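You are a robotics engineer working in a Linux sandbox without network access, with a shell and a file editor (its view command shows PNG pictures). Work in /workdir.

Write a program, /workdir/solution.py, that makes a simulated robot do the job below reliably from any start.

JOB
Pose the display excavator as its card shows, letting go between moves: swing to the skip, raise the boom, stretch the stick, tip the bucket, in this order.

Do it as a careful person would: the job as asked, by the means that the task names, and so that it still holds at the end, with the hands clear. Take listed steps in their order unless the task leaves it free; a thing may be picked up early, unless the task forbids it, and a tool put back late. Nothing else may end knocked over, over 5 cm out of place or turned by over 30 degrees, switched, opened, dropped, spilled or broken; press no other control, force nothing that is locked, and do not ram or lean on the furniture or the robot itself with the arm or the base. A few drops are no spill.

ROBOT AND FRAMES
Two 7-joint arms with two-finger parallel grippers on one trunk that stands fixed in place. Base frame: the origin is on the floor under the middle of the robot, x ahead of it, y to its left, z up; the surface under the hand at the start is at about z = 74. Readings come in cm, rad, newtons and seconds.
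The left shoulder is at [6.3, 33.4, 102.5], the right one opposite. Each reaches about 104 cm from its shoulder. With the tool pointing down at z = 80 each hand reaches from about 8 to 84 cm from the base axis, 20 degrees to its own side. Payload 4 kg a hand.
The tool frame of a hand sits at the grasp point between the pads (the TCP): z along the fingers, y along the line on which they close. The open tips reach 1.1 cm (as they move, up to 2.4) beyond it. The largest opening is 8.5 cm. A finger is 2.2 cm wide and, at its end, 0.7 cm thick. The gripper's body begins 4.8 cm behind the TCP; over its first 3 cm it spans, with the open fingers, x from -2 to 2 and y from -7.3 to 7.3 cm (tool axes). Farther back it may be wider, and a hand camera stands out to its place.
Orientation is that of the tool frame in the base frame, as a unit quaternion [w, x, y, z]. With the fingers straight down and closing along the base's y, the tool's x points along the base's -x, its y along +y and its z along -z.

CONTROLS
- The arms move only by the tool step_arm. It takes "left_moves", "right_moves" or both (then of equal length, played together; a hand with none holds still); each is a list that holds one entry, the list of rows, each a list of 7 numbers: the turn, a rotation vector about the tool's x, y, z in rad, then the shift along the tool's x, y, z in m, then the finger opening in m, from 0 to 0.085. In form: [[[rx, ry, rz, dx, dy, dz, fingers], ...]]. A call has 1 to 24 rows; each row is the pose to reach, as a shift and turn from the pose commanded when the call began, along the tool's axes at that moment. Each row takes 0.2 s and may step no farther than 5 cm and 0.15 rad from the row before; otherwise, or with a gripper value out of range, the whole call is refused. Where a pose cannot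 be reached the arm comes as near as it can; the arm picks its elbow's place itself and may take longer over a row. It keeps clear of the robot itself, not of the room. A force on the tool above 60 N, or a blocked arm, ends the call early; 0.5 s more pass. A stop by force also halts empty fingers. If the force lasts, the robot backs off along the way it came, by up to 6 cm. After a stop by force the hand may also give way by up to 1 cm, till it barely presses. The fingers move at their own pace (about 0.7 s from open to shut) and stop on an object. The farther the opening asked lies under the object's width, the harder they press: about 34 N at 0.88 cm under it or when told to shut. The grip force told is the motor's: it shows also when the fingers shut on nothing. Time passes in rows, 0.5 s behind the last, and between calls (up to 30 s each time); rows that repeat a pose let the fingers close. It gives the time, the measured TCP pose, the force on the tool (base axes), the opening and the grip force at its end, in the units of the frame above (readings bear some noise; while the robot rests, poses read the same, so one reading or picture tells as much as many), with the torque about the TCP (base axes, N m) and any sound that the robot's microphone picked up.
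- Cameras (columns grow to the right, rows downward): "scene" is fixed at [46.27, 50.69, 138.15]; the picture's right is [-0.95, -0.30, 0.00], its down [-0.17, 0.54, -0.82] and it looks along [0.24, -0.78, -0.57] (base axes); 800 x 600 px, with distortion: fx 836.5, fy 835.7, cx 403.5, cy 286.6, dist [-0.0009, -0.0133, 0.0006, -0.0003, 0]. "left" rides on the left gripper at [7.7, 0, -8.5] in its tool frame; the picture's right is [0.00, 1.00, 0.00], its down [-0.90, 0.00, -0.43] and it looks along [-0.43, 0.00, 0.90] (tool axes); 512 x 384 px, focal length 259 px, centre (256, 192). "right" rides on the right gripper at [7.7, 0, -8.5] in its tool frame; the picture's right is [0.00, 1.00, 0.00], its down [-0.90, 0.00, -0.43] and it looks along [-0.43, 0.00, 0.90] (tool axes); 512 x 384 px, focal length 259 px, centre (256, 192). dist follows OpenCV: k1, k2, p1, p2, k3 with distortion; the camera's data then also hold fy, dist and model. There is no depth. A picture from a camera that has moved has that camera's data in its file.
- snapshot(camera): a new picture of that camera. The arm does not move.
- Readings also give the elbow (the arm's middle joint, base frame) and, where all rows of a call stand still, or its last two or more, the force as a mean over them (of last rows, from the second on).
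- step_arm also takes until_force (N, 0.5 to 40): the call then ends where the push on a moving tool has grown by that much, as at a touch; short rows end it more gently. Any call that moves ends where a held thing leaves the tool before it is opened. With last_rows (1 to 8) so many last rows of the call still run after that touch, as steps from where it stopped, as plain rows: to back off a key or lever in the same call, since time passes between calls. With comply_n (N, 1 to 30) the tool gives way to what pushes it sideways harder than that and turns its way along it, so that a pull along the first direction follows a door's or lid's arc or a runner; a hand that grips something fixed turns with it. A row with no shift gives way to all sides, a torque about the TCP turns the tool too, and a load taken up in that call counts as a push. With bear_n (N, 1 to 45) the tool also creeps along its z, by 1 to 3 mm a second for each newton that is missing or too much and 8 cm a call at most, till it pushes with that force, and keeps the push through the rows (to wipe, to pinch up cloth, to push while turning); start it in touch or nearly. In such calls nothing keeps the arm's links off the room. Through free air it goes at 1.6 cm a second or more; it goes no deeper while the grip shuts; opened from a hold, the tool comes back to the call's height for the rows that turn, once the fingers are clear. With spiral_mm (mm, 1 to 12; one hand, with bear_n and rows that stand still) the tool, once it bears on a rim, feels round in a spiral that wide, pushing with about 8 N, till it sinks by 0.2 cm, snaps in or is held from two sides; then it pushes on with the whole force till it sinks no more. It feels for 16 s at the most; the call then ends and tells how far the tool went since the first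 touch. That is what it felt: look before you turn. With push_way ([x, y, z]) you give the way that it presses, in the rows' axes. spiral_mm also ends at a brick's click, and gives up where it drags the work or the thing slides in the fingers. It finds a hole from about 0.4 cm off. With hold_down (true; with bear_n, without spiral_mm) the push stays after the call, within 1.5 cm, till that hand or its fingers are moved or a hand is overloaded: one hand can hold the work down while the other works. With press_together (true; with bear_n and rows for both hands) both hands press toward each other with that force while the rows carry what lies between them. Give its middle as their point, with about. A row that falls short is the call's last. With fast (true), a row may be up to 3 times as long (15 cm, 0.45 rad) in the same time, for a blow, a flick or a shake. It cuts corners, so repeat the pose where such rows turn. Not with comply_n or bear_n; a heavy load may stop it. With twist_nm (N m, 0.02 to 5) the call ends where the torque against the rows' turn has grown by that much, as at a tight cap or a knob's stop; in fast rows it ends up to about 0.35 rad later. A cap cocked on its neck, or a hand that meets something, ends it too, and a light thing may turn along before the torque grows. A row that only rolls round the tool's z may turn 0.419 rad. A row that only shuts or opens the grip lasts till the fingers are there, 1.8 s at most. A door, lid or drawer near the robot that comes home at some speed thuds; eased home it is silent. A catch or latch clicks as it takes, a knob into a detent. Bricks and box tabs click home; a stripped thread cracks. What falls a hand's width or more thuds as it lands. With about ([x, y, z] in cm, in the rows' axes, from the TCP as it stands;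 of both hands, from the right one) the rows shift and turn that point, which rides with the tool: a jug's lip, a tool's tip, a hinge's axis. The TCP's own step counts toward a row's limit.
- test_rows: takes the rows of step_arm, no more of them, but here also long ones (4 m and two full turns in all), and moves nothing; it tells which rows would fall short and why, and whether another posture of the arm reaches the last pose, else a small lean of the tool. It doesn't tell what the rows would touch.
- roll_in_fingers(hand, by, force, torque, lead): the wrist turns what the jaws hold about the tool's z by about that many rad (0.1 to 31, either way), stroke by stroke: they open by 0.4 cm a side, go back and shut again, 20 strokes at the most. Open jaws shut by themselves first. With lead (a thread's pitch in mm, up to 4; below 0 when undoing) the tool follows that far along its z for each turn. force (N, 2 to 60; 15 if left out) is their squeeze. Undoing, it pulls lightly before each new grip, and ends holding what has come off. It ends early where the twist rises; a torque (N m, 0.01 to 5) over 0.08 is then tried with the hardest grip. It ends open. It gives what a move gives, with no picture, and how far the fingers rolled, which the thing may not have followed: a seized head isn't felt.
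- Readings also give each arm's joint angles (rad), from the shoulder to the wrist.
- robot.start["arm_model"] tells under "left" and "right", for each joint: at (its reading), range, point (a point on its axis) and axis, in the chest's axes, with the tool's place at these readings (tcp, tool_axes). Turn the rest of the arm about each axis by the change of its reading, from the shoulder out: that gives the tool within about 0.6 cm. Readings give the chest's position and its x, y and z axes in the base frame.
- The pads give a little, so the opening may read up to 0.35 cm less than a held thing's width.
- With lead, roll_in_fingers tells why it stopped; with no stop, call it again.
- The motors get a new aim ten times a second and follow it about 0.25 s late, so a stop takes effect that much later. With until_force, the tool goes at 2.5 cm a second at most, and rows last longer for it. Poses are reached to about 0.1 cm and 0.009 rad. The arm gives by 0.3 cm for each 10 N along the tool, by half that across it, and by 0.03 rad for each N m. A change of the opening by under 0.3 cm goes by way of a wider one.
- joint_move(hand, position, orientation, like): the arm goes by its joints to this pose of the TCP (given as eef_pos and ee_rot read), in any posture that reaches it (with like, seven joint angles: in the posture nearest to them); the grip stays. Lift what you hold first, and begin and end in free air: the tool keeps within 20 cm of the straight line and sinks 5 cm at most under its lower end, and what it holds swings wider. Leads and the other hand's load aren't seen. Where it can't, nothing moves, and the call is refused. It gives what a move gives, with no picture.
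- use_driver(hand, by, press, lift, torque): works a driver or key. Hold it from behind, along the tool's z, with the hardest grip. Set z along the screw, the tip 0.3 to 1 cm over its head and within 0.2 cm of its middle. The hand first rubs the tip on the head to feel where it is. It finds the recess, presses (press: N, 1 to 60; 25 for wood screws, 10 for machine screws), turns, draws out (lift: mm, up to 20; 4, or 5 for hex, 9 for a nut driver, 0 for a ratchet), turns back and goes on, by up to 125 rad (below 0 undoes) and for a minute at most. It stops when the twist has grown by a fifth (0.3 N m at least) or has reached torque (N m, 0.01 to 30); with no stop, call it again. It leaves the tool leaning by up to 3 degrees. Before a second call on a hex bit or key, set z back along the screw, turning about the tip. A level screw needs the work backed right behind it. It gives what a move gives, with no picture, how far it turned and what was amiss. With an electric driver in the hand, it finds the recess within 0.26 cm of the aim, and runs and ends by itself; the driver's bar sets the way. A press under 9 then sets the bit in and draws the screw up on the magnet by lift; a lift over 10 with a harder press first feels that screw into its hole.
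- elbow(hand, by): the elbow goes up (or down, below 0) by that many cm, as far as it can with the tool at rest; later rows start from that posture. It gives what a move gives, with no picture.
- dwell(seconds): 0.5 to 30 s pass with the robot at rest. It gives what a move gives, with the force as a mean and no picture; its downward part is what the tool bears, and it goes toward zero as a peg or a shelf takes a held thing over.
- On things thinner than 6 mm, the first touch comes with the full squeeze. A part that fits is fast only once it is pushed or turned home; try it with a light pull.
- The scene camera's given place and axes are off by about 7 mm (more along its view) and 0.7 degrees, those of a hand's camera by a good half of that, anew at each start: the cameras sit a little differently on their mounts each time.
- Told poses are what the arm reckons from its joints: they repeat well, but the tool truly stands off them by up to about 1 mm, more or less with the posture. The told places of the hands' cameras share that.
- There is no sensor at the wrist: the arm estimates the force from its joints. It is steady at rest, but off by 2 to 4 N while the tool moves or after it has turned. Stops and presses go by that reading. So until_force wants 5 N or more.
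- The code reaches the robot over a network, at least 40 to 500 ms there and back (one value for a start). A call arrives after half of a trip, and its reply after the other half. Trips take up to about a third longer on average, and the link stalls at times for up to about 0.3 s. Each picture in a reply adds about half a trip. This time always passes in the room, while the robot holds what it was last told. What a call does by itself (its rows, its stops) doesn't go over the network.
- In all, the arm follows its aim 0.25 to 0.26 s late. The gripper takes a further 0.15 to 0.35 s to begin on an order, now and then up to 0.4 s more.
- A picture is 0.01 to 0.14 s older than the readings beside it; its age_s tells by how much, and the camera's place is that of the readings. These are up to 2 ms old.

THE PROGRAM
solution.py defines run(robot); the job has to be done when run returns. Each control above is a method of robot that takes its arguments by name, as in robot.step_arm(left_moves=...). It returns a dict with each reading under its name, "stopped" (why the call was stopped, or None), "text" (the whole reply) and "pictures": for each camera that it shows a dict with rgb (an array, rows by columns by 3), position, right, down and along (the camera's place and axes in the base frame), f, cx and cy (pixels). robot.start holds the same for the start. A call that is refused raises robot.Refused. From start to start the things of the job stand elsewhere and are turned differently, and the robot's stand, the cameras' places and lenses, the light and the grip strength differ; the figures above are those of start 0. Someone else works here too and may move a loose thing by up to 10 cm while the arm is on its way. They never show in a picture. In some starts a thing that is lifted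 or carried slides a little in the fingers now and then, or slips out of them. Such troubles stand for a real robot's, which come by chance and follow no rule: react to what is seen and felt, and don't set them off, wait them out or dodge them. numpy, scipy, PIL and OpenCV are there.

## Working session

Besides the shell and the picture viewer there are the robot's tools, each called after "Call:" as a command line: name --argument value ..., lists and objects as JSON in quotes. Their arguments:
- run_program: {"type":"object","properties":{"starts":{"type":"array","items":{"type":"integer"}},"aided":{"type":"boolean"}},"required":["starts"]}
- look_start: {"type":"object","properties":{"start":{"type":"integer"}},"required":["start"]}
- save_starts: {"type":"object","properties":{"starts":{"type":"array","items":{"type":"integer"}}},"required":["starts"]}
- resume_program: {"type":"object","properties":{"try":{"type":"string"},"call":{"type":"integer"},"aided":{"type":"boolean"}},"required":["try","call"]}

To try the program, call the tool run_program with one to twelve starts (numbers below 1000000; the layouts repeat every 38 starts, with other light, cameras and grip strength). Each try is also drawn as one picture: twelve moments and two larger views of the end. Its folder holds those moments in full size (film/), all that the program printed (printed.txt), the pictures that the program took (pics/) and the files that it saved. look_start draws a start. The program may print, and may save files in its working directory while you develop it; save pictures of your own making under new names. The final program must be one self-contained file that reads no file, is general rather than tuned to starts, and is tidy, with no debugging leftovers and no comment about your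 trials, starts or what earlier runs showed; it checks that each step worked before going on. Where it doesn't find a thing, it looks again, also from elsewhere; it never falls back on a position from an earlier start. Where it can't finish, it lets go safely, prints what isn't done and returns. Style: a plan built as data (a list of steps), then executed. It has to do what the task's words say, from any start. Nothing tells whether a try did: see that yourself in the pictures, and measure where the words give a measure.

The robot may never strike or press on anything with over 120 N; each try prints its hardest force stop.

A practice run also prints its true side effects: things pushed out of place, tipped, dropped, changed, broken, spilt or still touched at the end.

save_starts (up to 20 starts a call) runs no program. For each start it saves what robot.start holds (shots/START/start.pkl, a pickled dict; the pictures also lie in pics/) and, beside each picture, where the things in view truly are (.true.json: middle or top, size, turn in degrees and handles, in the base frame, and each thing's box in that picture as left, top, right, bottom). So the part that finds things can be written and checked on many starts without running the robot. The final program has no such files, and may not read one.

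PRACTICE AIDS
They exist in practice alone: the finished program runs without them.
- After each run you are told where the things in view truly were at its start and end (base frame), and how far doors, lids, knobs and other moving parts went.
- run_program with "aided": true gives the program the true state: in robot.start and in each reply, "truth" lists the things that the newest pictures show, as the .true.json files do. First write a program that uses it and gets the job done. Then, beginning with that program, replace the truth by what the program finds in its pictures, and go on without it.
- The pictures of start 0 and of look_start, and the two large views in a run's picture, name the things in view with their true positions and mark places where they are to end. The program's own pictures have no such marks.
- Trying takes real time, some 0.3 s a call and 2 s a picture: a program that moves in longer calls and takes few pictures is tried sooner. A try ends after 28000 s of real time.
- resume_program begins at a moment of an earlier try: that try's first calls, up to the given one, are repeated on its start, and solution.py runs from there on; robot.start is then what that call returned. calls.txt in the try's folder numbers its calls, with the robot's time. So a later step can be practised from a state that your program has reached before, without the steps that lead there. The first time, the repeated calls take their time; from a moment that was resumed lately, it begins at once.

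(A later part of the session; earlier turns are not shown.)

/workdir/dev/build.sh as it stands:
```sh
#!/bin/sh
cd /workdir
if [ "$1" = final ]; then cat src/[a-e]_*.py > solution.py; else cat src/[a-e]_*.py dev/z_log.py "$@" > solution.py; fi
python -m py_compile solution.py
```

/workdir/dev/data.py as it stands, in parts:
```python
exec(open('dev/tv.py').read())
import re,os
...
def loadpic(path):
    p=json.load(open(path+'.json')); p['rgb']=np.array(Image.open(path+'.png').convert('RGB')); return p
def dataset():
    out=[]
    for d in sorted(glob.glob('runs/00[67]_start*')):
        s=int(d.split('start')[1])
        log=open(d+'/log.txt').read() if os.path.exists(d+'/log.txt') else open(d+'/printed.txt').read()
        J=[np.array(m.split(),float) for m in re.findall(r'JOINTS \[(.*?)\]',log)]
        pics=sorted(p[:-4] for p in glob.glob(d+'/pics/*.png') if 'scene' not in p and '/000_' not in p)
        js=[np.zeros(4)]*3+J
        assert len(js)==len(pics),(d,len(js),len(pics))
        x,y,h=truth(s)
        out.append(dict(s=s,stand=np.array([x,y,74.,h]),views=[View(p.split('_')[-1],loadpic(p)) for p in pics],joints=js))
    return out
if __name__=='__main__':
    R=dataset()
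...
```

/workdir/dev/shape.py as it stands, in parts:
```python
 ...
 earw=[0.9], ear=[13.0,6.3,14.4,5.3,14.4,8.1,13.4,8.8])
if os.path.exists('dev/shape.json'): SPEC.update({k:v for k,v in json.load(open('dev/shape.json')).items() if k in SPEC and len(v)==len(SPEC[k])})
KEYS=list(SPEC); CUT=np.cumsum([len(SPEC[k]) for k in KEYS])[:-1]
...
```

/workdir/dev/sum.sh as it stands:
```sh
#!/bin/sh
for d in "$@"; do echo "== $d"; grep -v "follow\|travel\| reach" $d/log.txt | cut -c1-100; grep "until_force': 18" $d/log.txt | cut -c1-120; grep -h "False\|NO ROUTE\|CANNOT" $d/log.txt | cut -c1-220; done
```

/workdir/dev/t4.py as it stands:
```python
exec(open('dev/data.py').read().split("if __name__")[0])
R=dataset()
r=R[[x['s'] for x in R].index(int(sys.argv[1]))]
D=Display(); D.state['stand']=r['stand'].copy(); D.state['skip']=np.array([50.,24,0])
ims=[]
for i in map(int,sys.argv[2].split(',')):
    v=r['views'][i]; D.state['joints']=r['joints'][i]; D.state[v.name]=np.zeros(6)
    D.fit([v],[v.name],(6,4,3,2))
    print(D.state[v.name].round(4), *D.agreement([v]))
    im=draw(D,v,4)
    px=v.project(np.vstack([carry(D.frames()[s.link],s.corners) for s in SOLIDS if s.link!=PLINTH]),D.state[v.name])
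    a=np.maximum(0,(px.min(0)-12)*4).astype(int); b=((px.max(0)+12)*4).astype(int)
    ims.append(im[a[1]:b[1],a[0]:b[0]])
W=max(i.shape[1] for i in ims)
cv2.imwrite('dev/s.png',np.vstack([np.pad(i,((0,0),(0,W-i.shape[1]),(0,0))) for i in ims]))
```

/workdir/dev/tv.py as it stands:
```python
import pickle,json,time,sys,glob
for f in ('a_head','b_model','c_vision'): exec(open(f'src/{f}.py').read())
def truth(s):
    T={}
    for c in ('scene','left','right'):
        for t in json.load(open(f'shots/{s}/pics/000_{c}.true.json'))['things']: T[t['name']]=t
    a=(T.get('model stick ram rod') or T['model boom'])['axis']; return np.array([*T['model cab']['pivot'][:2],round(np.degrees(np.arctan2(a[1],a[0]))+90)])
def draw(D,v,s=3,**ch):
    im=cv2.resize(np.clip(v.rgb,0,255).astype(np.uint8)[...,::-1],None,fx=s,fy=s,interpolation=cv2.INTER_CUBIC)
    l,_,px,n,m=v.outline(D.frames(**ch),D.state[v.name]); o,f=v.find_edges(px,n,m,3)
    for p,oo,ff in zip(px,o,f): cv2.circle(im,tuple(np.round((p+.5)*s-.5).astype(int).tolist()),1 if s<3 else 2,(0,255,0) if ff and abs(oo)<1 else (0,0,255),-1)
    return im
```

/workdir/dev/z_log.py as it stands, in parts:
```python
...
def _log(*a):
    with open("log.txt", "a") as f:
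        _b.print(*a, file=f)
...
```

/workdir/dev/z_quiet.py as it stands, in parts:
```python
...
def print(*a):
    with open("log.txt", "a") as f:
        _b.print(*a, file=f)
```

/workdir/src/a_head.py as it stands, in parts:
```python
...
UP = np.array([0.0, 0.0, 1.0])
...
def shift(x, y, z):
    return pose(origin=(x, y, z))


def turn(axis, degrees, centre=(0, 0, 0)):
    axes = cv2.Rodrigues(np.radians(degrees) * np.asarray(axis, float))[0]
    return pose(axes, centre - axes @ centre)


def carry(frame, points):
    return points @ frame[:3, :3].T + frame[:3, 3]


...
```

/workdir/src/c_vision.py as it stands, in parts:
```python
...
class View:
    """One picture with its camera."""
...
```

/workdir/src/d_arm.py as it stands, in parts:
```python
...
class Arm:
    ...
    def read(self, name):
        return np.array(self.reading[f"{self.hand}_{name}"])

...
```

Call:
run_program --starts '[19,7,2,26]'

```text
start 19: the program ran to its end; ended at 212 s after 85 calls; force stops 0; side effects: none; picture: runs/009_start19/film.png
truly, at the start (base frame, cm): model cab middle [62.0, 2.1, 81.8], turned to -0.0 degrees (shut -15.0, open 75.0); model stick ram rod middle [52.6, -16.3, 92.0], turned to 41.4 degrees (shut -120.0, open 120.0); model boom ram rod middle [57.9, -5.5, 84.7], turned to 0.0 degrees (shut -120.0, open 120.0); model boom ram barrel middle [58.1, -5.2, 83.9], turned to -0.0 degrees (shut -120.0, open 120.0); model boom middle [56.5, -8.4, 87.6], turned to -0.0 degrees (shut 0.0, open 26.0); model stick ram barrel middle [55.0, -11.4, 91.9], turned to -3.5 degrees (shut -120.0, open 120.0); model stick middle [52.8, -16.0, 87.0], turned to -45.0 degrees (shut -45.0, open 40.0); model bucket ram barrel middle [52.2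, -17.1, 85.2], turned to -2.7 degrees (shut -120.0, open 120.0); yellow hose end middle [46.4, 32.5, 74.6], turned -90.0 degrees; model bucket middle [55.3, -10.8, 81.5], turned to 70.0 degrees (shut 0.0, open 70.0); model bucket ram rod middle [53.2, -15.2, 82.6], turned to 67.3 degrees (shut -120.0, open 120.0); yellow hose middle [61.0, 32.7, 74.3]; blue hose end middle [46.4, 36.8, 74.6], turned -90.0 degrees; blue hose middle [61.0, 36.6, 74.3]; white hose end middle [46.4, 41.1, 74.6], turned -90.0 degrees; white hose middle [61.0, 41.3, 74.3]
truly, at the end (base frame, cm): model stick ram barrel middle [63.3, -6.6, 95.3], turned to -9.6 degrees (shut -120.0, open 120.0); model bucket ram barrel middle [67.6, -16.4, 97.2], turned to 0.0 degrees (shut -120.0, open 120.0); model stick middle [67.0, -15.2, 95.2], turned to 40.0 degrees (shut -45.0, open 40.0); model bucket ram rod middle [67.9, -17.1, 96.9], turned to 0.1 degrees (shut -120.0, open 120.0); model boom middle [62.8, -5.5, 90.2], turned to 25.9 degrees (shut 0.0, open 26.0); model bucket middle [70.3, -22.8, 94.0], turned to 0.1 degrees (shut 0.0, open 70.0); model boom ram rod middle [62.1, -3.9, 86.2], turned to -1.1 degrees (shut -120.0, open 120.0); model boom ram barrel middle [62.1, -3.9, 84.3], turned to 24.8 degrees (shut -120.0, open 120.0); model cab middle [59.8, 2.5, 81.8], turned to 49.5 degrees (shut -15.0, open 75.0); folded teal t-shirt middle [38.5, -56.5, 77.1], turned -89.0 degrees; folded teal t-shirt middle [39.4, -56.0, 75.0], turned -91.0 degrees
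truly, parts that move: model cab turns from -15 (shut) to 75 (open) degrees: -0 at the start, -0.2 to 50.3 on the way, 49.5 at the end; model stick ram rod turns from -120 (shut) to 120 (open) degrees: 41.4 at the start, -49.6 to 41.4 on the way, -49.6 at the end; model boom ram rod turns from -120 (shut) to 120 (open) degrees: 0 at the start, -1.1 to 0 on the way, -1.1 at the end; model boom ram barrel turns from -120 (shut) to 120 (open) degrees: -0 at the start, -0 to 24.9 on the way, 24.8 at the end; model boom turns from 0 (shut) to 26 (open) degrees: -0 at the start, -0 to 26 on the way, 25.9 at the end; model stick ram barrel turns from -120 (shut) to 120 (open) degrees: -3.5 at the start, -9.6 to -0.1 on the way, -9.6 at the end; model stick turns from -45 (shut) to 40 (open) degrees: -45 at the start, -45 to 40 on the way, 40 at the end; model bucket ram barrel turns from -120 (shut) to 120 (open) degrees: -2.7 at the start, -2.8 to 1 on the way, 0 at the end
The excavator stands as its card shows.

start 7: the program ran to its end; ended at 227 s after 94 calls; force stops 0; side effects: none; picture: runs/009_start7/film.png
truly, at the start (base frame, cm): model stick ram rod middle [52.6, -26.3, 92.0], turned to 41.4 degrees (shut -120.0, open 120.0); model stick middle [52.8, -26.1, 87.0], turned to -45.0 degrees (shut -45.0, open 40.0); model bucket ram barrel middle [52.2, -27.2, 85.2], turned to -2.7 degrees (shut -120.0, open 120.0); model cab middle [62.0, -7.9, 81.8], turned to -0.0 degrees (shut -15.0, open 75.0); model stick ram barrel middle [55.0, -21.5, 91.9], turned to -3.5 degrees (shut -120.0, open 120.0); model boom ram rod middle [57.9, -15.5, 84.7], turned to 0.0 degrees (shut -120.0, open 120.0); model boom ram barrel middle [58.1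, -15.2, 83.9], turned to -0.0 degrees (shut -120.0, open 120.0); model boom middle [56.5, -18.5, 87.6], turned to -0.0 degrees (shut 0.0, open 26.0); yellow hose end middle [46.4, 22.5, 74.6], turned -90.0 degrees; yellow hose middle [61.0, 22.7, 74.3]; model bucket middle [55.3, -20.8, 81.5], turned to 70.0 degrees (shut 0.0, open 70.0); blue hose end middle [46.4, 26.8, 74.6], turned -90.0 degrees; blue hose middle [61.0, 26.6, 74.3]; white hose end middle [46.4, 31.1, 74.6], turned -90.0 degrees; white hose middle [61.0, 31.3, 74.3]; folded teal t-shirt middle [38.5, -66.5, 77.1], turned -89.0 degrees
truly, at the end (base frame, cm): model stick ram rod middle [63.6, -17.2, 95.5], turned to -49.6 degrees (shut -120.0, open 120.0); model stick ram barrel middle [63.4, -16.6, 95.3], turned to -9.6 degrees (shut -120.0, open 120.0); model bucket ram barrel middle [67.8, -26.3, 97.2], turned to 0.0 degrees (shut -120.0, open 120.0); model stick middle [67.2, -25.1, 95.2], turned to 40.0 degrees (shut -45.0, open 40.0); model bucket ram rod middle [68.1, -27.0, 97.0], turned to 0.0 degrees (shut -120.0, open 120.0); model boom middle [62.9, -15.5, 90.2], turned to 26.0 degrees (shut 0.0, open 26.0); model bucket middle [70.6, -32.6, 94.1], turned to 0.0 degrees (shut 0.0, open 70.0); model boom ram rod middle [62.2, -13.9, 86.2], turned to -1.1 degrees (shut -120.0, open 120.0); model boom ram barrel middle [62.2, -13.9, 84.3], turned to 24.8 degrees (shut -120.0, open 120.0); model cab middle [59.7, -7.6, 81.8], turned to 50.3 degrees (shut -15.0, open 75.0); pose card middle [83.6, -7.3, 85.7], turned -90.0 degrees
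truly, parts that move: model stick ram rod turns from -120 (shut) to 120 (open) degrees: 41.4 at the start, -49.6 to 41.4 on the way, -49.6 at the end; model stick turns from -45 (shut) to 40 (open) degrees: -45 at the start, -45 to 40 on the way, 40 at the end; model bucket ram barrel turns from -120 (shut) to 120 (open) degrees: -2.7 at the start, -2.8 to 1 on the way, 0 at the end; model cab turns from -15 (shut) to 75 (open) degrees: -0 at the start, -0.5 to 50.6 on the way, 50.3 at the end; model stick ram barrel turns from -120 (shut) to 120 (open) degrees: -3.5 at the start, -9.6 to 0.1 on the way, -9.6 at the end; model boom ram rod turns from -120 (shut) to 120 (open) degrees: 0 at the start, -1.1 to 0 on the way, -1.1 at the end; model boom ram barrel turns from -120 (shut) to 120 (open) degrees: -0 at the start, -0 to 24.9 on the way, 24.8 at the end; model boom turns from 0 (shut) to 26 (open) degrees: -0 at the start, -0 to 26 on the way, 26 at the end
The excavator stands as its card shows.

start 2: the program ran to its end; ended at 220 s after 93 calls; force stops 0; side effects: none; picture: runs/009_start2/film.png
truly, at the start (base frame, cm): model stick ram rod middle [52.6, -21.3, 92.0], turned to 41.4 degrees (shut -120.0, open 120.0); model stick ram barrel middle [55.0, -16.4, 91.9], turned to -3.5 degrees (shut -120.0, open 120.0); model stick middle [52.8, -21.0, 87.0], turned to -45.0 degrees (shut -45.0, open 40.0); model bucket ram barrel middle [52.2, -22.1, 85.2], turned to -2.7 degrees (shut -120.0, open 120.0); model boom middle [56.5, -13.4, 87.6], turned to -0.0 degrees (shut 0.0, open 26.0); model bucket ram rod middle [53.2, -20.2, 82.6], turned to 67.3 degrees (shut -120.0, open 120.0); model boom ram rod middle [57.9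, -10.5, 84.7], turned to 0.0 degrees (shut -120.0, open 120.0); model cab middle [62.0, -2.9, 81.8], turned to -0.0 degrees (shut -15.0, open 75.0); model boom ram barrel middle [58.1, -10.2, 83.9], turned to -0.0 degrees (shut -120.0, open 120.0); model bucket middle [55.3, -15.8, 81.5], turned to 70.0 degrees (shut 0.0, open 70.0); yellow hose end middle [46.4, 27.5, 74.6], turned -90.0 degrees; yellow hose middle [61.0, 27.7, 74.3]; pose card middle [87.5, -6.6, 85.7], turned -89.0 degrees; blue hose end middle [46.4, 31.8, 74.6], turned -90.0 degrees; blue hose middle [61.0, 31.6, 74.3]
truly, at the end (base frame, cm): model stick ram barrel middle [63.3, -11.6, 95.3], turned to -9.6 degrees (shut -120.0, open 120.0); model bucket ram barrel middle [67.6, -21.3, 97.2], turned to 0.0 degrees (shut -120.0, open 120.0); model stick middle [67.1, -20.1, 95.2], turned to 40.0 degrees (shut -45.0, open 40.0); model bucket ram rod middle [68.0, -22.1, 97.0], turned to 0.0 degrees (shut -120.0, open 120.0); model boom middle [62.8, -10.5, 90.2], turned to 26.0 degrees (shut 0.0, open 26.0); model bucket middle [70.4, -27.7, 94.1], turned to 0.0 degrees (shut 0.0, open 70.0); model boom ram rod middle [62.1, -8.9, 86.2], turned to -1.1 degrees (shut -120.0, open 120.0); model boom ram barrel middle [62.1, -8.9, 84.3], turned to 24.9 degrees (shut -120.0, open 120.0); model cab middle [59.7, -2.5, 81.8], turned to 49.8 degrees (shut -15.0, open 75.0); green hose end middle [46.4, 40.4, 74.6], turned -90.0 degrees; pose card middle [87.5, -6.6, 85.7], turned -89.0 degrees; white hose end middle [46.4, 36.1, 74.6], turned -90.0 degrees
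truly, parts that move: model stick ram rod turns from -120 (shut) to 120 (open) degrees: 41.4 at the start, -49.6 to 41.4 on the way, -49.6 at the end; model stick ram barrel turns from -120 (shut) to 120 (open) degrees: -3.5 at the start, -9.6 to 0.1 on the way, -9.6 at the end; model stick turns from -45 (shut) to 40 (open) degrees: -45 at the start, -45 to 40 on the way, 40 at the end; model bucket ram barrel turns from -120 (shut) to 120 (open) degrees: -2.7 at the start, -2.8 to 1 on the way, 0 at the end; model boom turns from 0 (shut) to 26 (open) degrees: -0 at the start, -0 to 26 on the way, 26 at the end; model bucket ram rod turns from -120 (shut) to 120 (open) degrees: 67.3 at the start, -0 to 67.3 on the way, 0 at the end; model boom ram rod turns from -120 (shut) to 120 (open) degrees: 0 at the start, -1.1 to 0 on the way, -1.1 at the end; model cab turns from -15 (shut) to 75 (open) degrees: -0 at the start, -0.1 to 50.2 on the way, 49.8 at the end
The excavator stands as its card shows.

start 26: the program ran to its end; ended at 234 s after 92 calls; force stops 0; side effects: none; picture: runs/009_start26/film.png
truly, at the start (base frame, cm): model cab middle [56.5, 52.4, 81.8], turned to -0.0 degrees (shut -15.0, open 75.0); model boom ram rod middle [59.0, 44.1, 84.7], turned to 0.0 degrees (shut -120.0, open 120.0); model boom ram barrel middle [58.9, 44.4, 83.9], turned to -0.0 degrees (shut -120.0, open 120.0); model boom middle [60.1, 41.0, 87.6], turned to -0.0 degrees (shut 0.0, open 26.0); model stick ram barrel middle [61.1, 37.9, 91.9], turned to -3.5 degrees (shut -120.0, open 120.0); yellow hose end middle [24.0, 62.8, 74.6], turned -45.0 degrees; model bucket middle [60.9, 38.5, 81.5], turned to 70.0 degrees (shut 0.0, open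 70.0); model stick ram rod middle [62.9, 32.7, 92.0], turned to 41.4 degrees (shut -120.0, open 120.0); yellow hose middle [34.2, 73.3, 74.3]; blue hose end middle [20.9, 65.9, 74.6], turned -45.0 degrees; model stick middle [62.8, 33.0, 87.0], turned to -45.0 degrees (shut -45.0, open 40.0); blue hose middle [31.4, 76.1, 74.3]; model bucket ram rod middle [62.5, 33.9, 82.6], turned to 67.3 degrees (shut -120.0, open 120.0); model bucket ram barrel middle [63.2, 31.9, 85.2], turned to -2.7 degrees (shut -120.0, open 120.0); white hose end middle [17.9, 68.9, 74.6], turned -45.0 degrees; white hose middle [28.1, 79.4, 74.3]
truly, at the end (base frame, cm): model stick ram barrel middle [63.6, 47.2, 95.3], turned to -9.6 degrees (shut -120.0, open 120.0); model bucket ram barrel middle [73.5, 43.3, 97.2], turned to 0.0 degrees (shut -120.0, open 120.0); model stick middle [72.3, 43.7, 95.2], turned to 40.0 degrees (shut -45.0, open 40.0); model bucket ram rod middle [74.3, 43.0, 97.0], turned to 0.3 degrees (shut -120.0, open 120.0); model boom middle [62.4, 47.6, 90.2], turned to 26.0 degrees (shut 0.0, open 26.0); model bucket middle [80.0, 40.7, 94.0], turned to 0.3 degrees (shut 0.0, open 70.0); model boom ram rod middle [60.8, 48.2, 86.2], turned to -1.1 degrees (shut -120.0, open 120.0); model boom ram barrel middle [60.8, 48.2, 84.3], turned to 24.9 degrees (shut -120.0, open 120.0); model cab middle [54.7, 51.1, 81.8], turned to 49.6 degrees (shut -15.0, open 75.0); pose card middle [74.0, 67.5, 85.7], turned -43.0 degrees
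truly, parts that move: model cab turns from -15 (shut) to 75 (open) degrees: -0 at the start, -0.1 to 50.2 on the way, 49.6 at the end; model boom ram rod turns from -120 (shut) to 120 (open) degrees: 0 at the start, -1.1 to 0 on the way, -1.1 at the end; model boom ram barrel turns from -120 (shut) to 120 (open) degrees: -0 at the start, -0 to 24.9 on the way, 24.9 at the end; model boom turns from 0 (shut) to 26 (open) degrees: -0 at the start, -0 to 26 on the way, 26 at the end; model stick ram barrel turns from -120 (shut) to 120 (open) degrees: -3.5 at the start, -9.6 to 0 on the way, -9.6 at the end; model bucket turns from 0 (shut) to 70 (open) degrees: 70 at the start, -0 to 70 on the way, 0.3 at the end; model stick ram rod turns from -120 (shut) to 120 (open) degrees: 41.4 at the start, -49.6 to 41.4 on the way, -49.6 at the end; model stick turns from -45 (shut) to 40 (open) degrees: -45 at the start, -45 to 40 on the way, 40 at the end
The excavator stands as its card shows.
```

```bash
cd /workdir && dev/sum.sh runs/009_*
```

```text
== runs/009_start19
LOCATE 0.63 [ 60.75  -0.12  74.   245.  ]
LOCATE 0.89 [ 60.25   0.    74.   244.52]
MEASURE True [ 0.01 -0.05  0.05  0.49] [0.83 0.76 0.85 0.76 0.87 0.95 0.96] [ 60.44  -0.18  74.   24
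MOVED swing to the skip [(20, 0)]
MEASURE True [50.33  0.    0.03  1.58] [0.9  0.71 0.91 0.78 0.49 0.97 0.9 ] [ 60.44  -0.18  74.   24
MOVED raise the boom [(20, 0)]
MEASURE True [49.5  25.85  0.36 -1.8 ] [0.88 0.8  0.87 0.82 0.54 1.   0.84] [ 60.44  -0.18  74.   24
MOVED stretch the stick [(24, 0)]
MEASURE True [49.22 25.87 85.47 -1.5 ] [0.87 0.82 0.86 0.8  0.52 1.   0.81] [ 60.44  -0.18  74.   24
MOVED tip the bucket [(20, 0)]
MEASURE True [49.43 25.84 85.38 68.03] [0.88 0.75 0.83 0.85 0.53 1.   0.81] [ 60.44  -0.18  74.   24
    follow 26 {'until_force': 18} True left 55.6 F [ 2.1 -2.9 -0.3] w 1.81 g 25.7 gap [0.05 0.01] slack 0.67 None []
    follow 14 {'until_force': 18} True left 95.6 F [  4.  -10.4  -8.8] w 1.81 g 26.1 gap [0.52 0.01] slack 1.06 None []
    follow 44 {'until_force': 18} True left 144.3 F [-0.6  1.4 -6. ] w 3.26 g 16.9 gap [0.28 0.01] slack 0.59 None []
    follow 38 {'until_force': 18} True left 190.8 F [-0.2 -1.8  0.6] w 3.85 g 27.8 gap [0.21 0.02] slack 0.87 None []
== runs/009_start2
LOCATE 0.76 [ 60.    -5.37  74.   245.  ]
LOCATE 0.82 [ 60.25  -5.75  74.   244.  ]
MEASURE True [ 0.12 -0.1  -0.08  0.96] [0.82 0.7  0.87 0.79 0.86 0.96 0.93] [ 60.4   -5.22  74.03 24
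MOVED swing to the skip [(20, 0)]
MEASURE True [50.29 -0.05  0.12  0.58] [0.88 0.71 0.92 0.78 0.38 0.98 0.76] [ 60.4   -5.22  74.03 24
MOVED raise the boom [(20, 0)]
MEASURE True [49.81 25.94  0.08  0.08] [0.75 0.87 0.85 0.9  0.54 0.99 0.93] [ 60.4   -5.22  74.03 24
MOVED stretch the stick [(12, 0)]
MEASURE True [49.57 25.97 85.13 -0.57] [0.83 0.73 0.84 0.75 0.36 1.   0.81] [ 60.4   -5.22  74.03 24
MOVED tip the bucket [(0, 0)]
MEASURE True [49.64 25.94 85.48 67.54] [0.85 0.72 0.85 0.85 0.49 1.   0.84] [ 60.4   -5.22  74.03 24
    follow 26 {'until_force': 18} True left 53.2 F [ 1.  -3.9 -1.5] w 1.8 g 10.6 gap [0.01 0.01] slack 0.41 None []
    follow 15 {'until_force': 18} True left 92.3 F [ 6.6 -6.8 -5.1] w 1.8 g 10.8 gap [0.44 0.01] slack 1.13 None []
    follow 45 {'until_force': 18} True left 141.2 F [ 2.8  5.2 -6.7] w 3.24 g 7.9 gap [0.29 0.01] slack 0.59 None []
    follow 38 {'until_force': 18} True right 199.0 F [-2.   1.9 -8.7] w 3.85 g 11.4 gap [0.23 0.01] slack 0.37 None []
== runs/009_start26
LOCATE 0.41 [ 57.    50.12  74.   281.  ]
LOCATE 0.86 [ 57.37  50.12  74.   288.52]
MEASURE True [-0.09 -0.11  0.25  0.07] [0.84 0.77 0.79 0.74 0.77 0.94 0.87] [ 57.    49.74  74.06 28
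MOVED swing to the skip [(10, 0)]
MEASURE True [50.22  0.15  0.1   1.69] [0.89 0.79 0.91 0.69 0.48 0.95 0.89] [ 57.    49.74  74.06 28
MOVED raise the boom [(10, 0)]
MEASURE True [49.52 26.04  0.26 -0.62] [0.88 0.78 0.77 0.73 0.58 0.96 0.86] [ 57.    49.74  74.06 28
MOVED stretch the stick [(24, 0)]
MEASURE True [49.45 26.02 85.35 -1.91] [0.88 0.82 0.88 0.77 0.49 0.93 0.86] [ 57.    49.74  74.06 28
MOVED tip the bucket [(10, 0)]
MEASURE True [49.52 26.06 85.33 67.46] [0.87 0.78 0.85 0.85 0.55 0.93 0.84] [ 57.    49.74  74.06 28
    follow 26 {'until_force': 18} True left 62.6 F [-1.9 -4.  -1.4] w 1.81 g 17.4 gap [0.08 0.  ] slack 0.74 None []
    follow 14 {'until_force': 18} True left 108.8 F [ 7.8  0.5 -3.9] w 1.81 g 17.6 gap [0.37 0.01] slack 0.81 None []
    follow 45 {'until_force': 18} True left 158.6 F [ -0.4  -0.7 -10.7] w 3.23 g 12.4 gap [0.33 0.01] slack 0.61 None []
    follow 38 {'until_force': 18} True left 216.9 F [-3.3  3.2 -6.6] w 3.84 g 19.6 gap [0.32 0.02] slack 0.91 None []
  travel 2 False left 187.3 [ 0.95  1.18  1.46  1.29  1.34 -1.42 -0.21] None
== runs/009_start7
LOCATE 0.81 [ 61.12  -9.38  74.   242.48]
LOCATE 0.88 [ 60.75 -10.25  74.   244.  ]
MEASURE True [ 0.01 -0.03 -0.02  0.44] [0.83 0.78 0.88 0.87 0.89 0.94 0.97] [ 60.38 -10.21  74.04 24
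MOVED swing to the skip [(10, 0)]
MEASURE True [50.69 -0.05  0.14  0.93] [0.87 0.76 0.93 0.78 0.38 0.97 0.82] [ 60.38 -10.21  74.04 24
MOVED raise the boom [(10, 0)]
MEASURE True [49.61 26.01  0.17 -1.44] [0.85 0.78 0.79 0.81 0.38 1.   0.85] [ 60.38 -10.21  74.04 24
MOVED stretch the stick [(0, 25)]
MEASURE True [50.07 25.86 84.7   0.17] [0.84 0.74 0.81 0.86 0.46 1.   0.84] [ 60.38 -10.21  74.04 24
MOVED tip the bucket [(0, 0)]
MEASURE True [50.18 25.91 85.33 68.31] [0.84 0.73 0.86 0.82 0.43 1.   0.83] [ 60.38 -10.21  74.04 24
    follow 26 {'until_force': 18} True right 61.2 F [ 1.  -1.5  1.1] w 1.82 g 13.7 gap [0.09 0.  ] slack 0.84 None []
    follow 15 {'until_force': 18} True right 100.7 F [ 6.5 -5.8 -5.1] w 1.82 g 15.4 gap [0.59 0.01] slack 0.80 None []
    follow 45 {'until_force': 18} True right 159.4 F [-1.2  1.1 -5.4] w 3.23 g 10.7 gap [0.24 0.01] slack 0.43 None []
    follow 37 {'until_force': 18} True right 206.5 F [-0.1 -1.1 -1.4] w 3.83 g 15.6 gap [0.06 0.01] slack 0.40 None []
  travel 2 False right 130.2 [-0.61 -0.51 -0.32  2.27 -0.83  0.99 -2.46] None
```

```bash
cd /workdir && grep -B3 -A3 "travel . False" runs/009_start7/log.txt runs/009_start26/log.txt | cut -c1-200; grep -n -i "refus" runs/009_start7/calls.txt runs/009_start26/calls.txt | cut -c1-400; sed -n 52,66p runs/009_start7/calls.txt | cut -c1-300
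```

```text
runs/009_start7/log.txt-  travel 2 True right 119.8 [ 0.44  0.06  0.44  2.   -0.47  0.58 -2.39] None
runs/009_start7/log.txt- reach right 1
runs/009_start7/log.txt-MEASURE True [49.61 26.01  0.17 -1.44] [0.85 0.78 0.79 0.81 0.38 1.   0.85] [ 60.38 -10.21  74.04 243.92] [50.01 24.01 -0.15] [-0.25 -0.52 -0.2  -0.   -0.01  0.  ]
runs/009_start7/log.txt:  travel 2 False right 130.2 [-0.61 -0.51 -0.32  2.27 -0.83  0.99 -2.46] None
runs/009_start7/log.txt-  travel 2 True right 141.8 [-0.42  1.16  0.07  1.96  1.29 -1.69 -0.19] None
runs/009_start7/log.txt- reach right 8
runs/009_start7/log.txt-    follow 4 {} True right 144.1 F [ 2.   1.5 -1.8] w 4.49 g 0.1 gap [0.04 0.  ] slack 0.36 None []
--
runs/009_start26/log.txt-  travel 2 True left 178.0 [ 0.93  1.21  1.98  1.36  2.2  -1.52 -0.55] None
runs/009_start26/log.txt- reach left 1
runs/009_start26/log.txt-MEASURE True [49.45 26.02 85.35 -1.91] [0.88 0.82 0.88 0.77 0.49 0.93 0.86] [ 57.    49.74  74.06 288.91] [50.07 24.01 -0.52] [-0.25  0.01  0.3  -0.   -0.   -0.  ]
runs/009_start26/log.txt:  travel 2 False left 187.3 [ 0.95  1.18  1.46  1.29  1.34 -1.42 -0.21] None
runs/009_start26/log.txt-  travel 2 True left 200.7 [ 0.56  1.19  0.27  1.09 -1.92 -1.34  0.67] None
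runs/009_start26/log.txt- reach left 2
runs/009_start26/log.txt-    follow 4 {} True left 203.0 F [-2.3 -1.6  0.2] w 5.44 g 0.0 gap [0.05 0.  ] slack 0.71 None []
52 128.0 s joint_move
53 130.2 s joint_move
54 133.5 s joint_move
55 136.6 s joint_move
56 139.2 s joint_move
57 141.8 s joint_move
58 142.0 s test_rows
59 144.1 s step_arm
60 147.1 s step_arm
61 149.0 s step_arm
62 154.5 s step_arm
63 159.4 s step_arm
64 160.3 s step_arm
65 162.8 s step_arm
66 165.7 s step_arm
```

```bash
cd /workdir && cat >> dev/z_log.py <<'EOF'
class _Spy:
    def __init__(self, robot): self._r = robot
    def __getattr__(self, n): return getattr(self._r, n)
    def joint_move(self, **k):
        try:
            r = self._r.joint_move(**k)
        except self._r.Refused as e:
            _log("      leg REFUSED", e, np.array(k["like"])); raise
        d = np.array(r[k["hand"] + "_joint angles"]) - k["like"]
        _log("      leg" if abs(d).max() < .2 else "      leg OFF", r["time"], np.array(k["like"]), d, np.array(k["position"]), np.array(r[k["hand"] + "_eef_pos"]) - k["position"], r["stopped"], "" if abs(d).max() < .2 else r["text"][:300].replace("\n", " | "))
        return r
_run = run
def run(robot):
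    _run(_Spy(robot))
EOF
sed -i 's/follow\\|travel\\| reach"/follow\\|travel\\| reach\\| leg"/; s/"False\\|NO ROUTE/"False\\|leg OFF\\|REFUSED\\|NO ROUTE/' dev/sum.sh; dev/build.sh
```

```text
(no output)
```

Call:
run_program --starts '[7,26]'

```text
start 7: the program ran to its end; ended at 225 s after 92 calls; force stops 0; side effects: none; picture: runs/010_start7/film.png
truly, at the start (base frame, cm): model stick ram rod middle [52.6, -26.3, 92.0], turned to 41.4 degrees (shut -120.0, open 120.0); model stick middle [52.8, -26.1, 87.0], turned to -45.0 degrees (shut -45.0, open 40.0); model bucket ram barrel middle [52.2, -27.2, 85.2], turned to -2.7 degrees (shut -120.0, open 120.0); model cab middle [62.0, -7.9, 81.8], turned to -0.0 degrees (shut -15.0, open 75.0); model stick ram barrel middle [55.0, -21.5, 91.9], turned to -3.5 degrees (shut -120.0, open 120.0); model boom ram rod middle [57.9, -15.5, 84.7], turned to 0.0 degrees (shut -120.0, open 120.0); model boom ram barrel middle [58.1, -15.2, 83.9], turned to -0.0 degrees (shut -120.0, open 120.0); model boom middle [56.5, -18.5, 87.6], turned to -0.0 degrees (shut 0.0, open 26.0); yellow hose end middle [46.4, 22.5, 74.6], turned -90.0 degrees; yellow hose middle [61.0, 22.7, 74.3]; model bucket middle [55.3, -20.8, 81.5], turned to 70.0 degrees (shut 0.0, open 70.0); blue hose end middle [46.4, 26.8, 74.6], turned -90.0 degrees; blue hose middle [61.0, 26.6, 74.3]; white hose end middle [46.4, 31.1, 74.6], turned -90.0 degrees; white hose middle [61.0, 31.3, 74.3]; folded teal t-shirt middle [38.5, -66.5, 77.1], turned -89.0 degrees
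truly, at the end (base frame, cm): model stick ram rod middle [63.6, -17.2, 95.5], turned to -49.6 degrees (shut -120.0, open 120.0); model stick ram barrel middle [63.3, -16.6, 95.3], turned to -9.6 degrees (shut -120.0, open 120.0); model bucket ram barrel middle [67.6, -26.4, 97.2], turned to 0.0 degrees (shut -120.0, open 120.0); model stick middle [67.0, -25.2, 95.2], turned to 40.0 degrees (shut -45.0, open 40.0); model bucket ram rod middle [67.9, -27.1, 97.0], turned to 0.0 degrees (shut -120.0, open 120.0); model boom middle [62.8, -15.5, 90.2], turned to 26.0 degrees (shut 0.0, open 26.0); model bucket middle [70.3, -32.7, 94.1], turned to 0.0 degrees (shut 0.0, open 70.0); model boom ram rod middle [62.1, -13.9, 86.2], turned to -1.1 degrees (shut -120.0, open 120.0); model boom ram barrel middle [62.1, -13.9, 84.3], turned to 24.9 degrees (shut -120.0, open 120.0); model cab middle [59.8, -7.5, 81.8], turned to 49.6 degrees (shut -15.0, open 75.0); pose card middle [83.6, -7.3, 85.7], turned -90.0 degrees
truly, parts that move: model stick ram rod turns from -120 (shut) to 120 (open) degrees: 41.4 at the start, -49.6 to 41.4 on the way, -49.6 at the end; model stick turns from -45 (shut) to 40 (open) degrees: -45 at the start, -45 to 40 on the way, 40 at the end; model bucket ram barrel turns from -120 (shut) to 120 (open) degrees: -2.7 at the start, -2.8 to 1 on the way, 0 at the end; model cab turns from -15 (shut) to 75 (open) degrees: -0 at the start, -0.5 to 49.8 on the way, 49.6 at the end; model stick ram barrel turns from -120 (shut) to 120 (open) degrees: -3.5 at the start, -9.6 to 0.1 on the way, -9.6 at the end; model boom ram rod turns from -120 (shut) to 120 (open) degrees: 0 at the start, -1.1 to 0 on the way, -1.1 at the end; model boom ram barrel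 turns from -120 (shut) to 120 (open) degrees: -0 at the start, -0 to 24.9 on the way, 24.9 at the end; model boom turns from 0 (shut) to 26 (open) degrees: -0 at the start, -0 to 26 on the way, 26 at the end
The excavator stands as its card shows.

start 26: the program ran to its end; ended at 236 s after 90 calls; force stops 0; side effects: none; picture: runs/010_start26/film.png
truly, at the start (base frame, cm): model cab middle [56.5, 52.4, 81.8], turned to -0.0 degrees (shut -15.0, open 75.0); model boom ram rod middle [59.0, 44.1, 84.7], turned to 0.0 degrees (shut -120.0, open 120.0); model boom ram barrel middle [58.9, 44.4, 83.9], turned to -0.0 degrees (shut -120.0, open 120.0); model boom middle [60.1, 41.0, 87.6], turned to -0.0 degrees (shut 0.0, open 26.0); model stick ram barrel middle [61.1, 37.9, 91.9], turned to -3.5 degrees (shut -120.0, open 120.0); yellow hose end middle [24.0, 62.8, 74.6], turned -45.0 degrees; model bucket middle [60.9, 38.5, 81.5], turned to 70.0 degrees (shut 0.0, open 70.0); model stick ram rod middle [62.9, 32.7, 92.0], turned to 41.4 degrees (shut -120.0, open 120.0); yellow hose middle [34.2, 73.3, 74.3]; blue hose end middle [20.9, 65.9, 74.6], turned -45.0 degrees; model stick middle [62.8, 33.0, 87.0], turned to -45.0 degrees (shut -45.0, open 40.0); blue hose middle [31.4, 76.1, 74.3]; model bucket ram rod middle [62.5, 33.9, 82.6], turned to 67.3 degrees (shut -120.0, open 120.0); model bucket ram barrel middle [63.2, 31.9, 85.2], turned to -2.7 degrees (shut -120.0, open 120.0); white hose end middle [17.9, 68.9, 74.6], turned -45.0 degrees; white hose middle [28.1, 79.4, 74.3]
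truly, at the end (base frame, cm): model stick ram barrel middle [63.6, 47.1, 95.3], turned to -9.6 degrees (shut -120.0, open 120.0); model bucket ram barrel middle [73.5, 43.3, 97.2], turned to 0.0 degrees (shut -120.0, open 120.0); model stick middle [72.3, 43.7, 95.2], turned to 40.0 degrees (shut -45.0, open 40.0); model bucket ram rod middle [74.3, 43.0, 97.0], turned to 0.0 degrees (shut -120.0, open 120.0); model boom middle [62.4, 47.6, 90.2], turned to 26.0 degrees (shut 0.0, open 26.0); model bucket middle [80.0, 40.7, 94.1], turned to 0.0 degrees (shut 0.0, open 70.0); model boom ram rod middle [60.8, 48.2, 86.2], turned to -1.1 degrees (shut -120.0, open 120.0); model boom ram barrel middle [60.8, 48.2, 84.3], turned to 24.9 degrees (shut -120.0, open 120.0); model cab middle [54.7, 51.1, 81.8], turned to 49.6 degrees (shut -15.0, open 75.0); pose card middle [74.0, 67.5, 85.7], turned -43.0 degrees
truly, parts that move: model cab turns from -15 (shut) to 75 (open) degrees: -0 at the start, -0.3 to 50.3 on the way, 49.6 at the end; model boom ram rod turns from -120 (shut) to 120 (open) degrees: 0 at the start, -1.1 to 0 on the way, -1.1 at the end; model boom ram barrel turns from -120 (shut) to 120 (open) degrees: -0 at the start, -0 to 24.9 on the way, 24.9 at the end; model boom turns from 0 (shut) to 26 (open) degrees: -0 at the start, -0 to 26 on the way, 26 at the end; model stick ram barrel turns from -120 (shut) to 120 (open) degrees: -3.5 at the start, -9.6 to 0 on the way, -9.6 at the end; model bucket turns from 0 (shut) to 70 (open) degrees: 70 at the start, -0 to 70 on the way, 0 at the end; model stick ram rod turns from -120 (shut) to 120 (open) degrees: 41.4 at the start, -49.6 to 41.4 on the way, -49.6 at the end; model stick turns from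 -45 (shut) to 40 (open) degrees: -45 at the start, -45 to 40 on the way, 40 at the end
The excavator stands as its card shows.
```

```bash
cd /workdir && grep -h -B4 -A2 "leg OFF\|REFUSED" runs/010_*/log.txt | cut -c1-420
```

```text
LOCATE 0.41 [ 57.    50.12  74.   281.  ]
      leg 4.8 [ 0.3   0.25  0.03  1.47 -0.01  1.43  2.34] [-0.02 -0.   -0.03  0.    0.   -0.   -0.  ] [ 45.82 -21.36 107.76] [-0.01 -0.06  0.09] None 
      leg 7.0 [-0.23  0.13  0.03  1.57 -0.    1.44  2.35] [ 0.05 -0.    0.07  0.   -0.01  0.    0.02] [ 41.47 -42.06 109.18] [ 0.01 -0.09  0.01] None 
      leg OFF 9.2 [-0.76  0.01  0.03  1.68 -0.    1.46  2.36] [ 0.2  -0.01  0.21  0.01 -0.01 -0.    0.01] [ 28.39 -55.37 110.  ] [-0.06 -0.02 -0.03] None time: 9.2 | left_eef_pos: [39.71, 54.61, 101.27] | left_ee_rot: [-0.001, 0.0, 1.0, 0.0] | left_contact_force: [-1.9, -0.3, -3.5] | left_moment: [0.11, -0.23, -0.28] | left_gripper_width: 8.53 | left_grasp_force: 0.1 | left_joint angles: [-0.169, 0.267, 0.524, 1.686,
  travel 1 True right 9.2 [-0.56  0.    0.24  1.68 -0.01  1.46  2.37] None
      leg 11.2 [ 0.26  0.44  0.54  1.36  0.05  1.45 -2.43] [ 0.01  0.    0.01 -0.   -0.    0.    0.  ] [ 50.3   44.29 105.24] [ 0.02 -0.02  0.02] None 
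```

```bash
cd /workdir && python - <<'EOF'
s=open('dev/data.py').read()
s=s.replace("    return out\n",'''    for d in sorted(glob.glob('runs/00[89]_start*')+glob.glob('runs/010_start*')):
        s=int(d.split('start')[1]); log=open(d+'/log.txt').read()
        J=[np.array(m.split(),float) for m in re.findall(r'MEASURE True \\[(.*?)\\]',log)][1:]
        pics=sorted(p[:-4] for p in glob.glob(d+'/pics/*.png') if 'scene' not in p and '/000_' not in p)
        js=[np.zeros(4)]*3+[np.array([j[0]+.1,*t]) for j,t in zip(J,[(0,.1,.1),(26,.1,.2),(26,85,0),(26,85,70)])]
        assert len(js)==len(pics),(d,len(js),len(pics))
        x,y,h=truth(s)
        out.append(dict(s=s,stand=np.array([x,y,74.,h]),views=[View(p.split('_')[-1],loadpic(p)) for p in pics],joints=js))
    return out
''',1)
open('dev/data.py','w').write(s)
exec(open('dev/tv.py').read())
acc={}
for s in range(28):
    T={}
    for c in ('scene','left','right'):
        for t in json.load(open(f'shots/{s}/pics/000_{c}.true.json'))['things']: T[t['name']]=t
    x,y,h=truth(s); F=np.linalg.inv(shift(x,y,74)@turn(UP,h))
    for n in ('model boom','model stick','model bucket'):
        if n in T: acc.setdefault(n,[]).append(carry(F,np.array(T[n]['pivot'])))
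for n,v in acc.items(): print(n,np.mean(v,0).round(3),np.std(v,0).round(3))
import json
j=json.load(open('dev/shape.json')); print(j['b1'])
EOF
python dev/t4.py 22 5,6
```

```text
model boom [ 1.791 -0.014  7.5  ] [0.007 0.018 0.   ]
model stick [19.013  0.025 15.   ] [0.012 0.027 0.   ]
model bucket [13.94   0.014  7.9  ] [0.039 0.026 0.   ]
[1.15, 7.95, 2.82, 7.59, 9.28, 14.1, 9.15, 17.29, 7.97, 16.77, 7.2, 16.4]Traceback (most recent call last):
  File "/workdir/dev/t4.py", line 9, in <module>
    print(D.state[v.name].round(4), *D.agreement([v]))
                                     ~~~~~~~~~~~^^^^^
TypeError: Display.agreement() missing 1 required positional argument: 'within'
```

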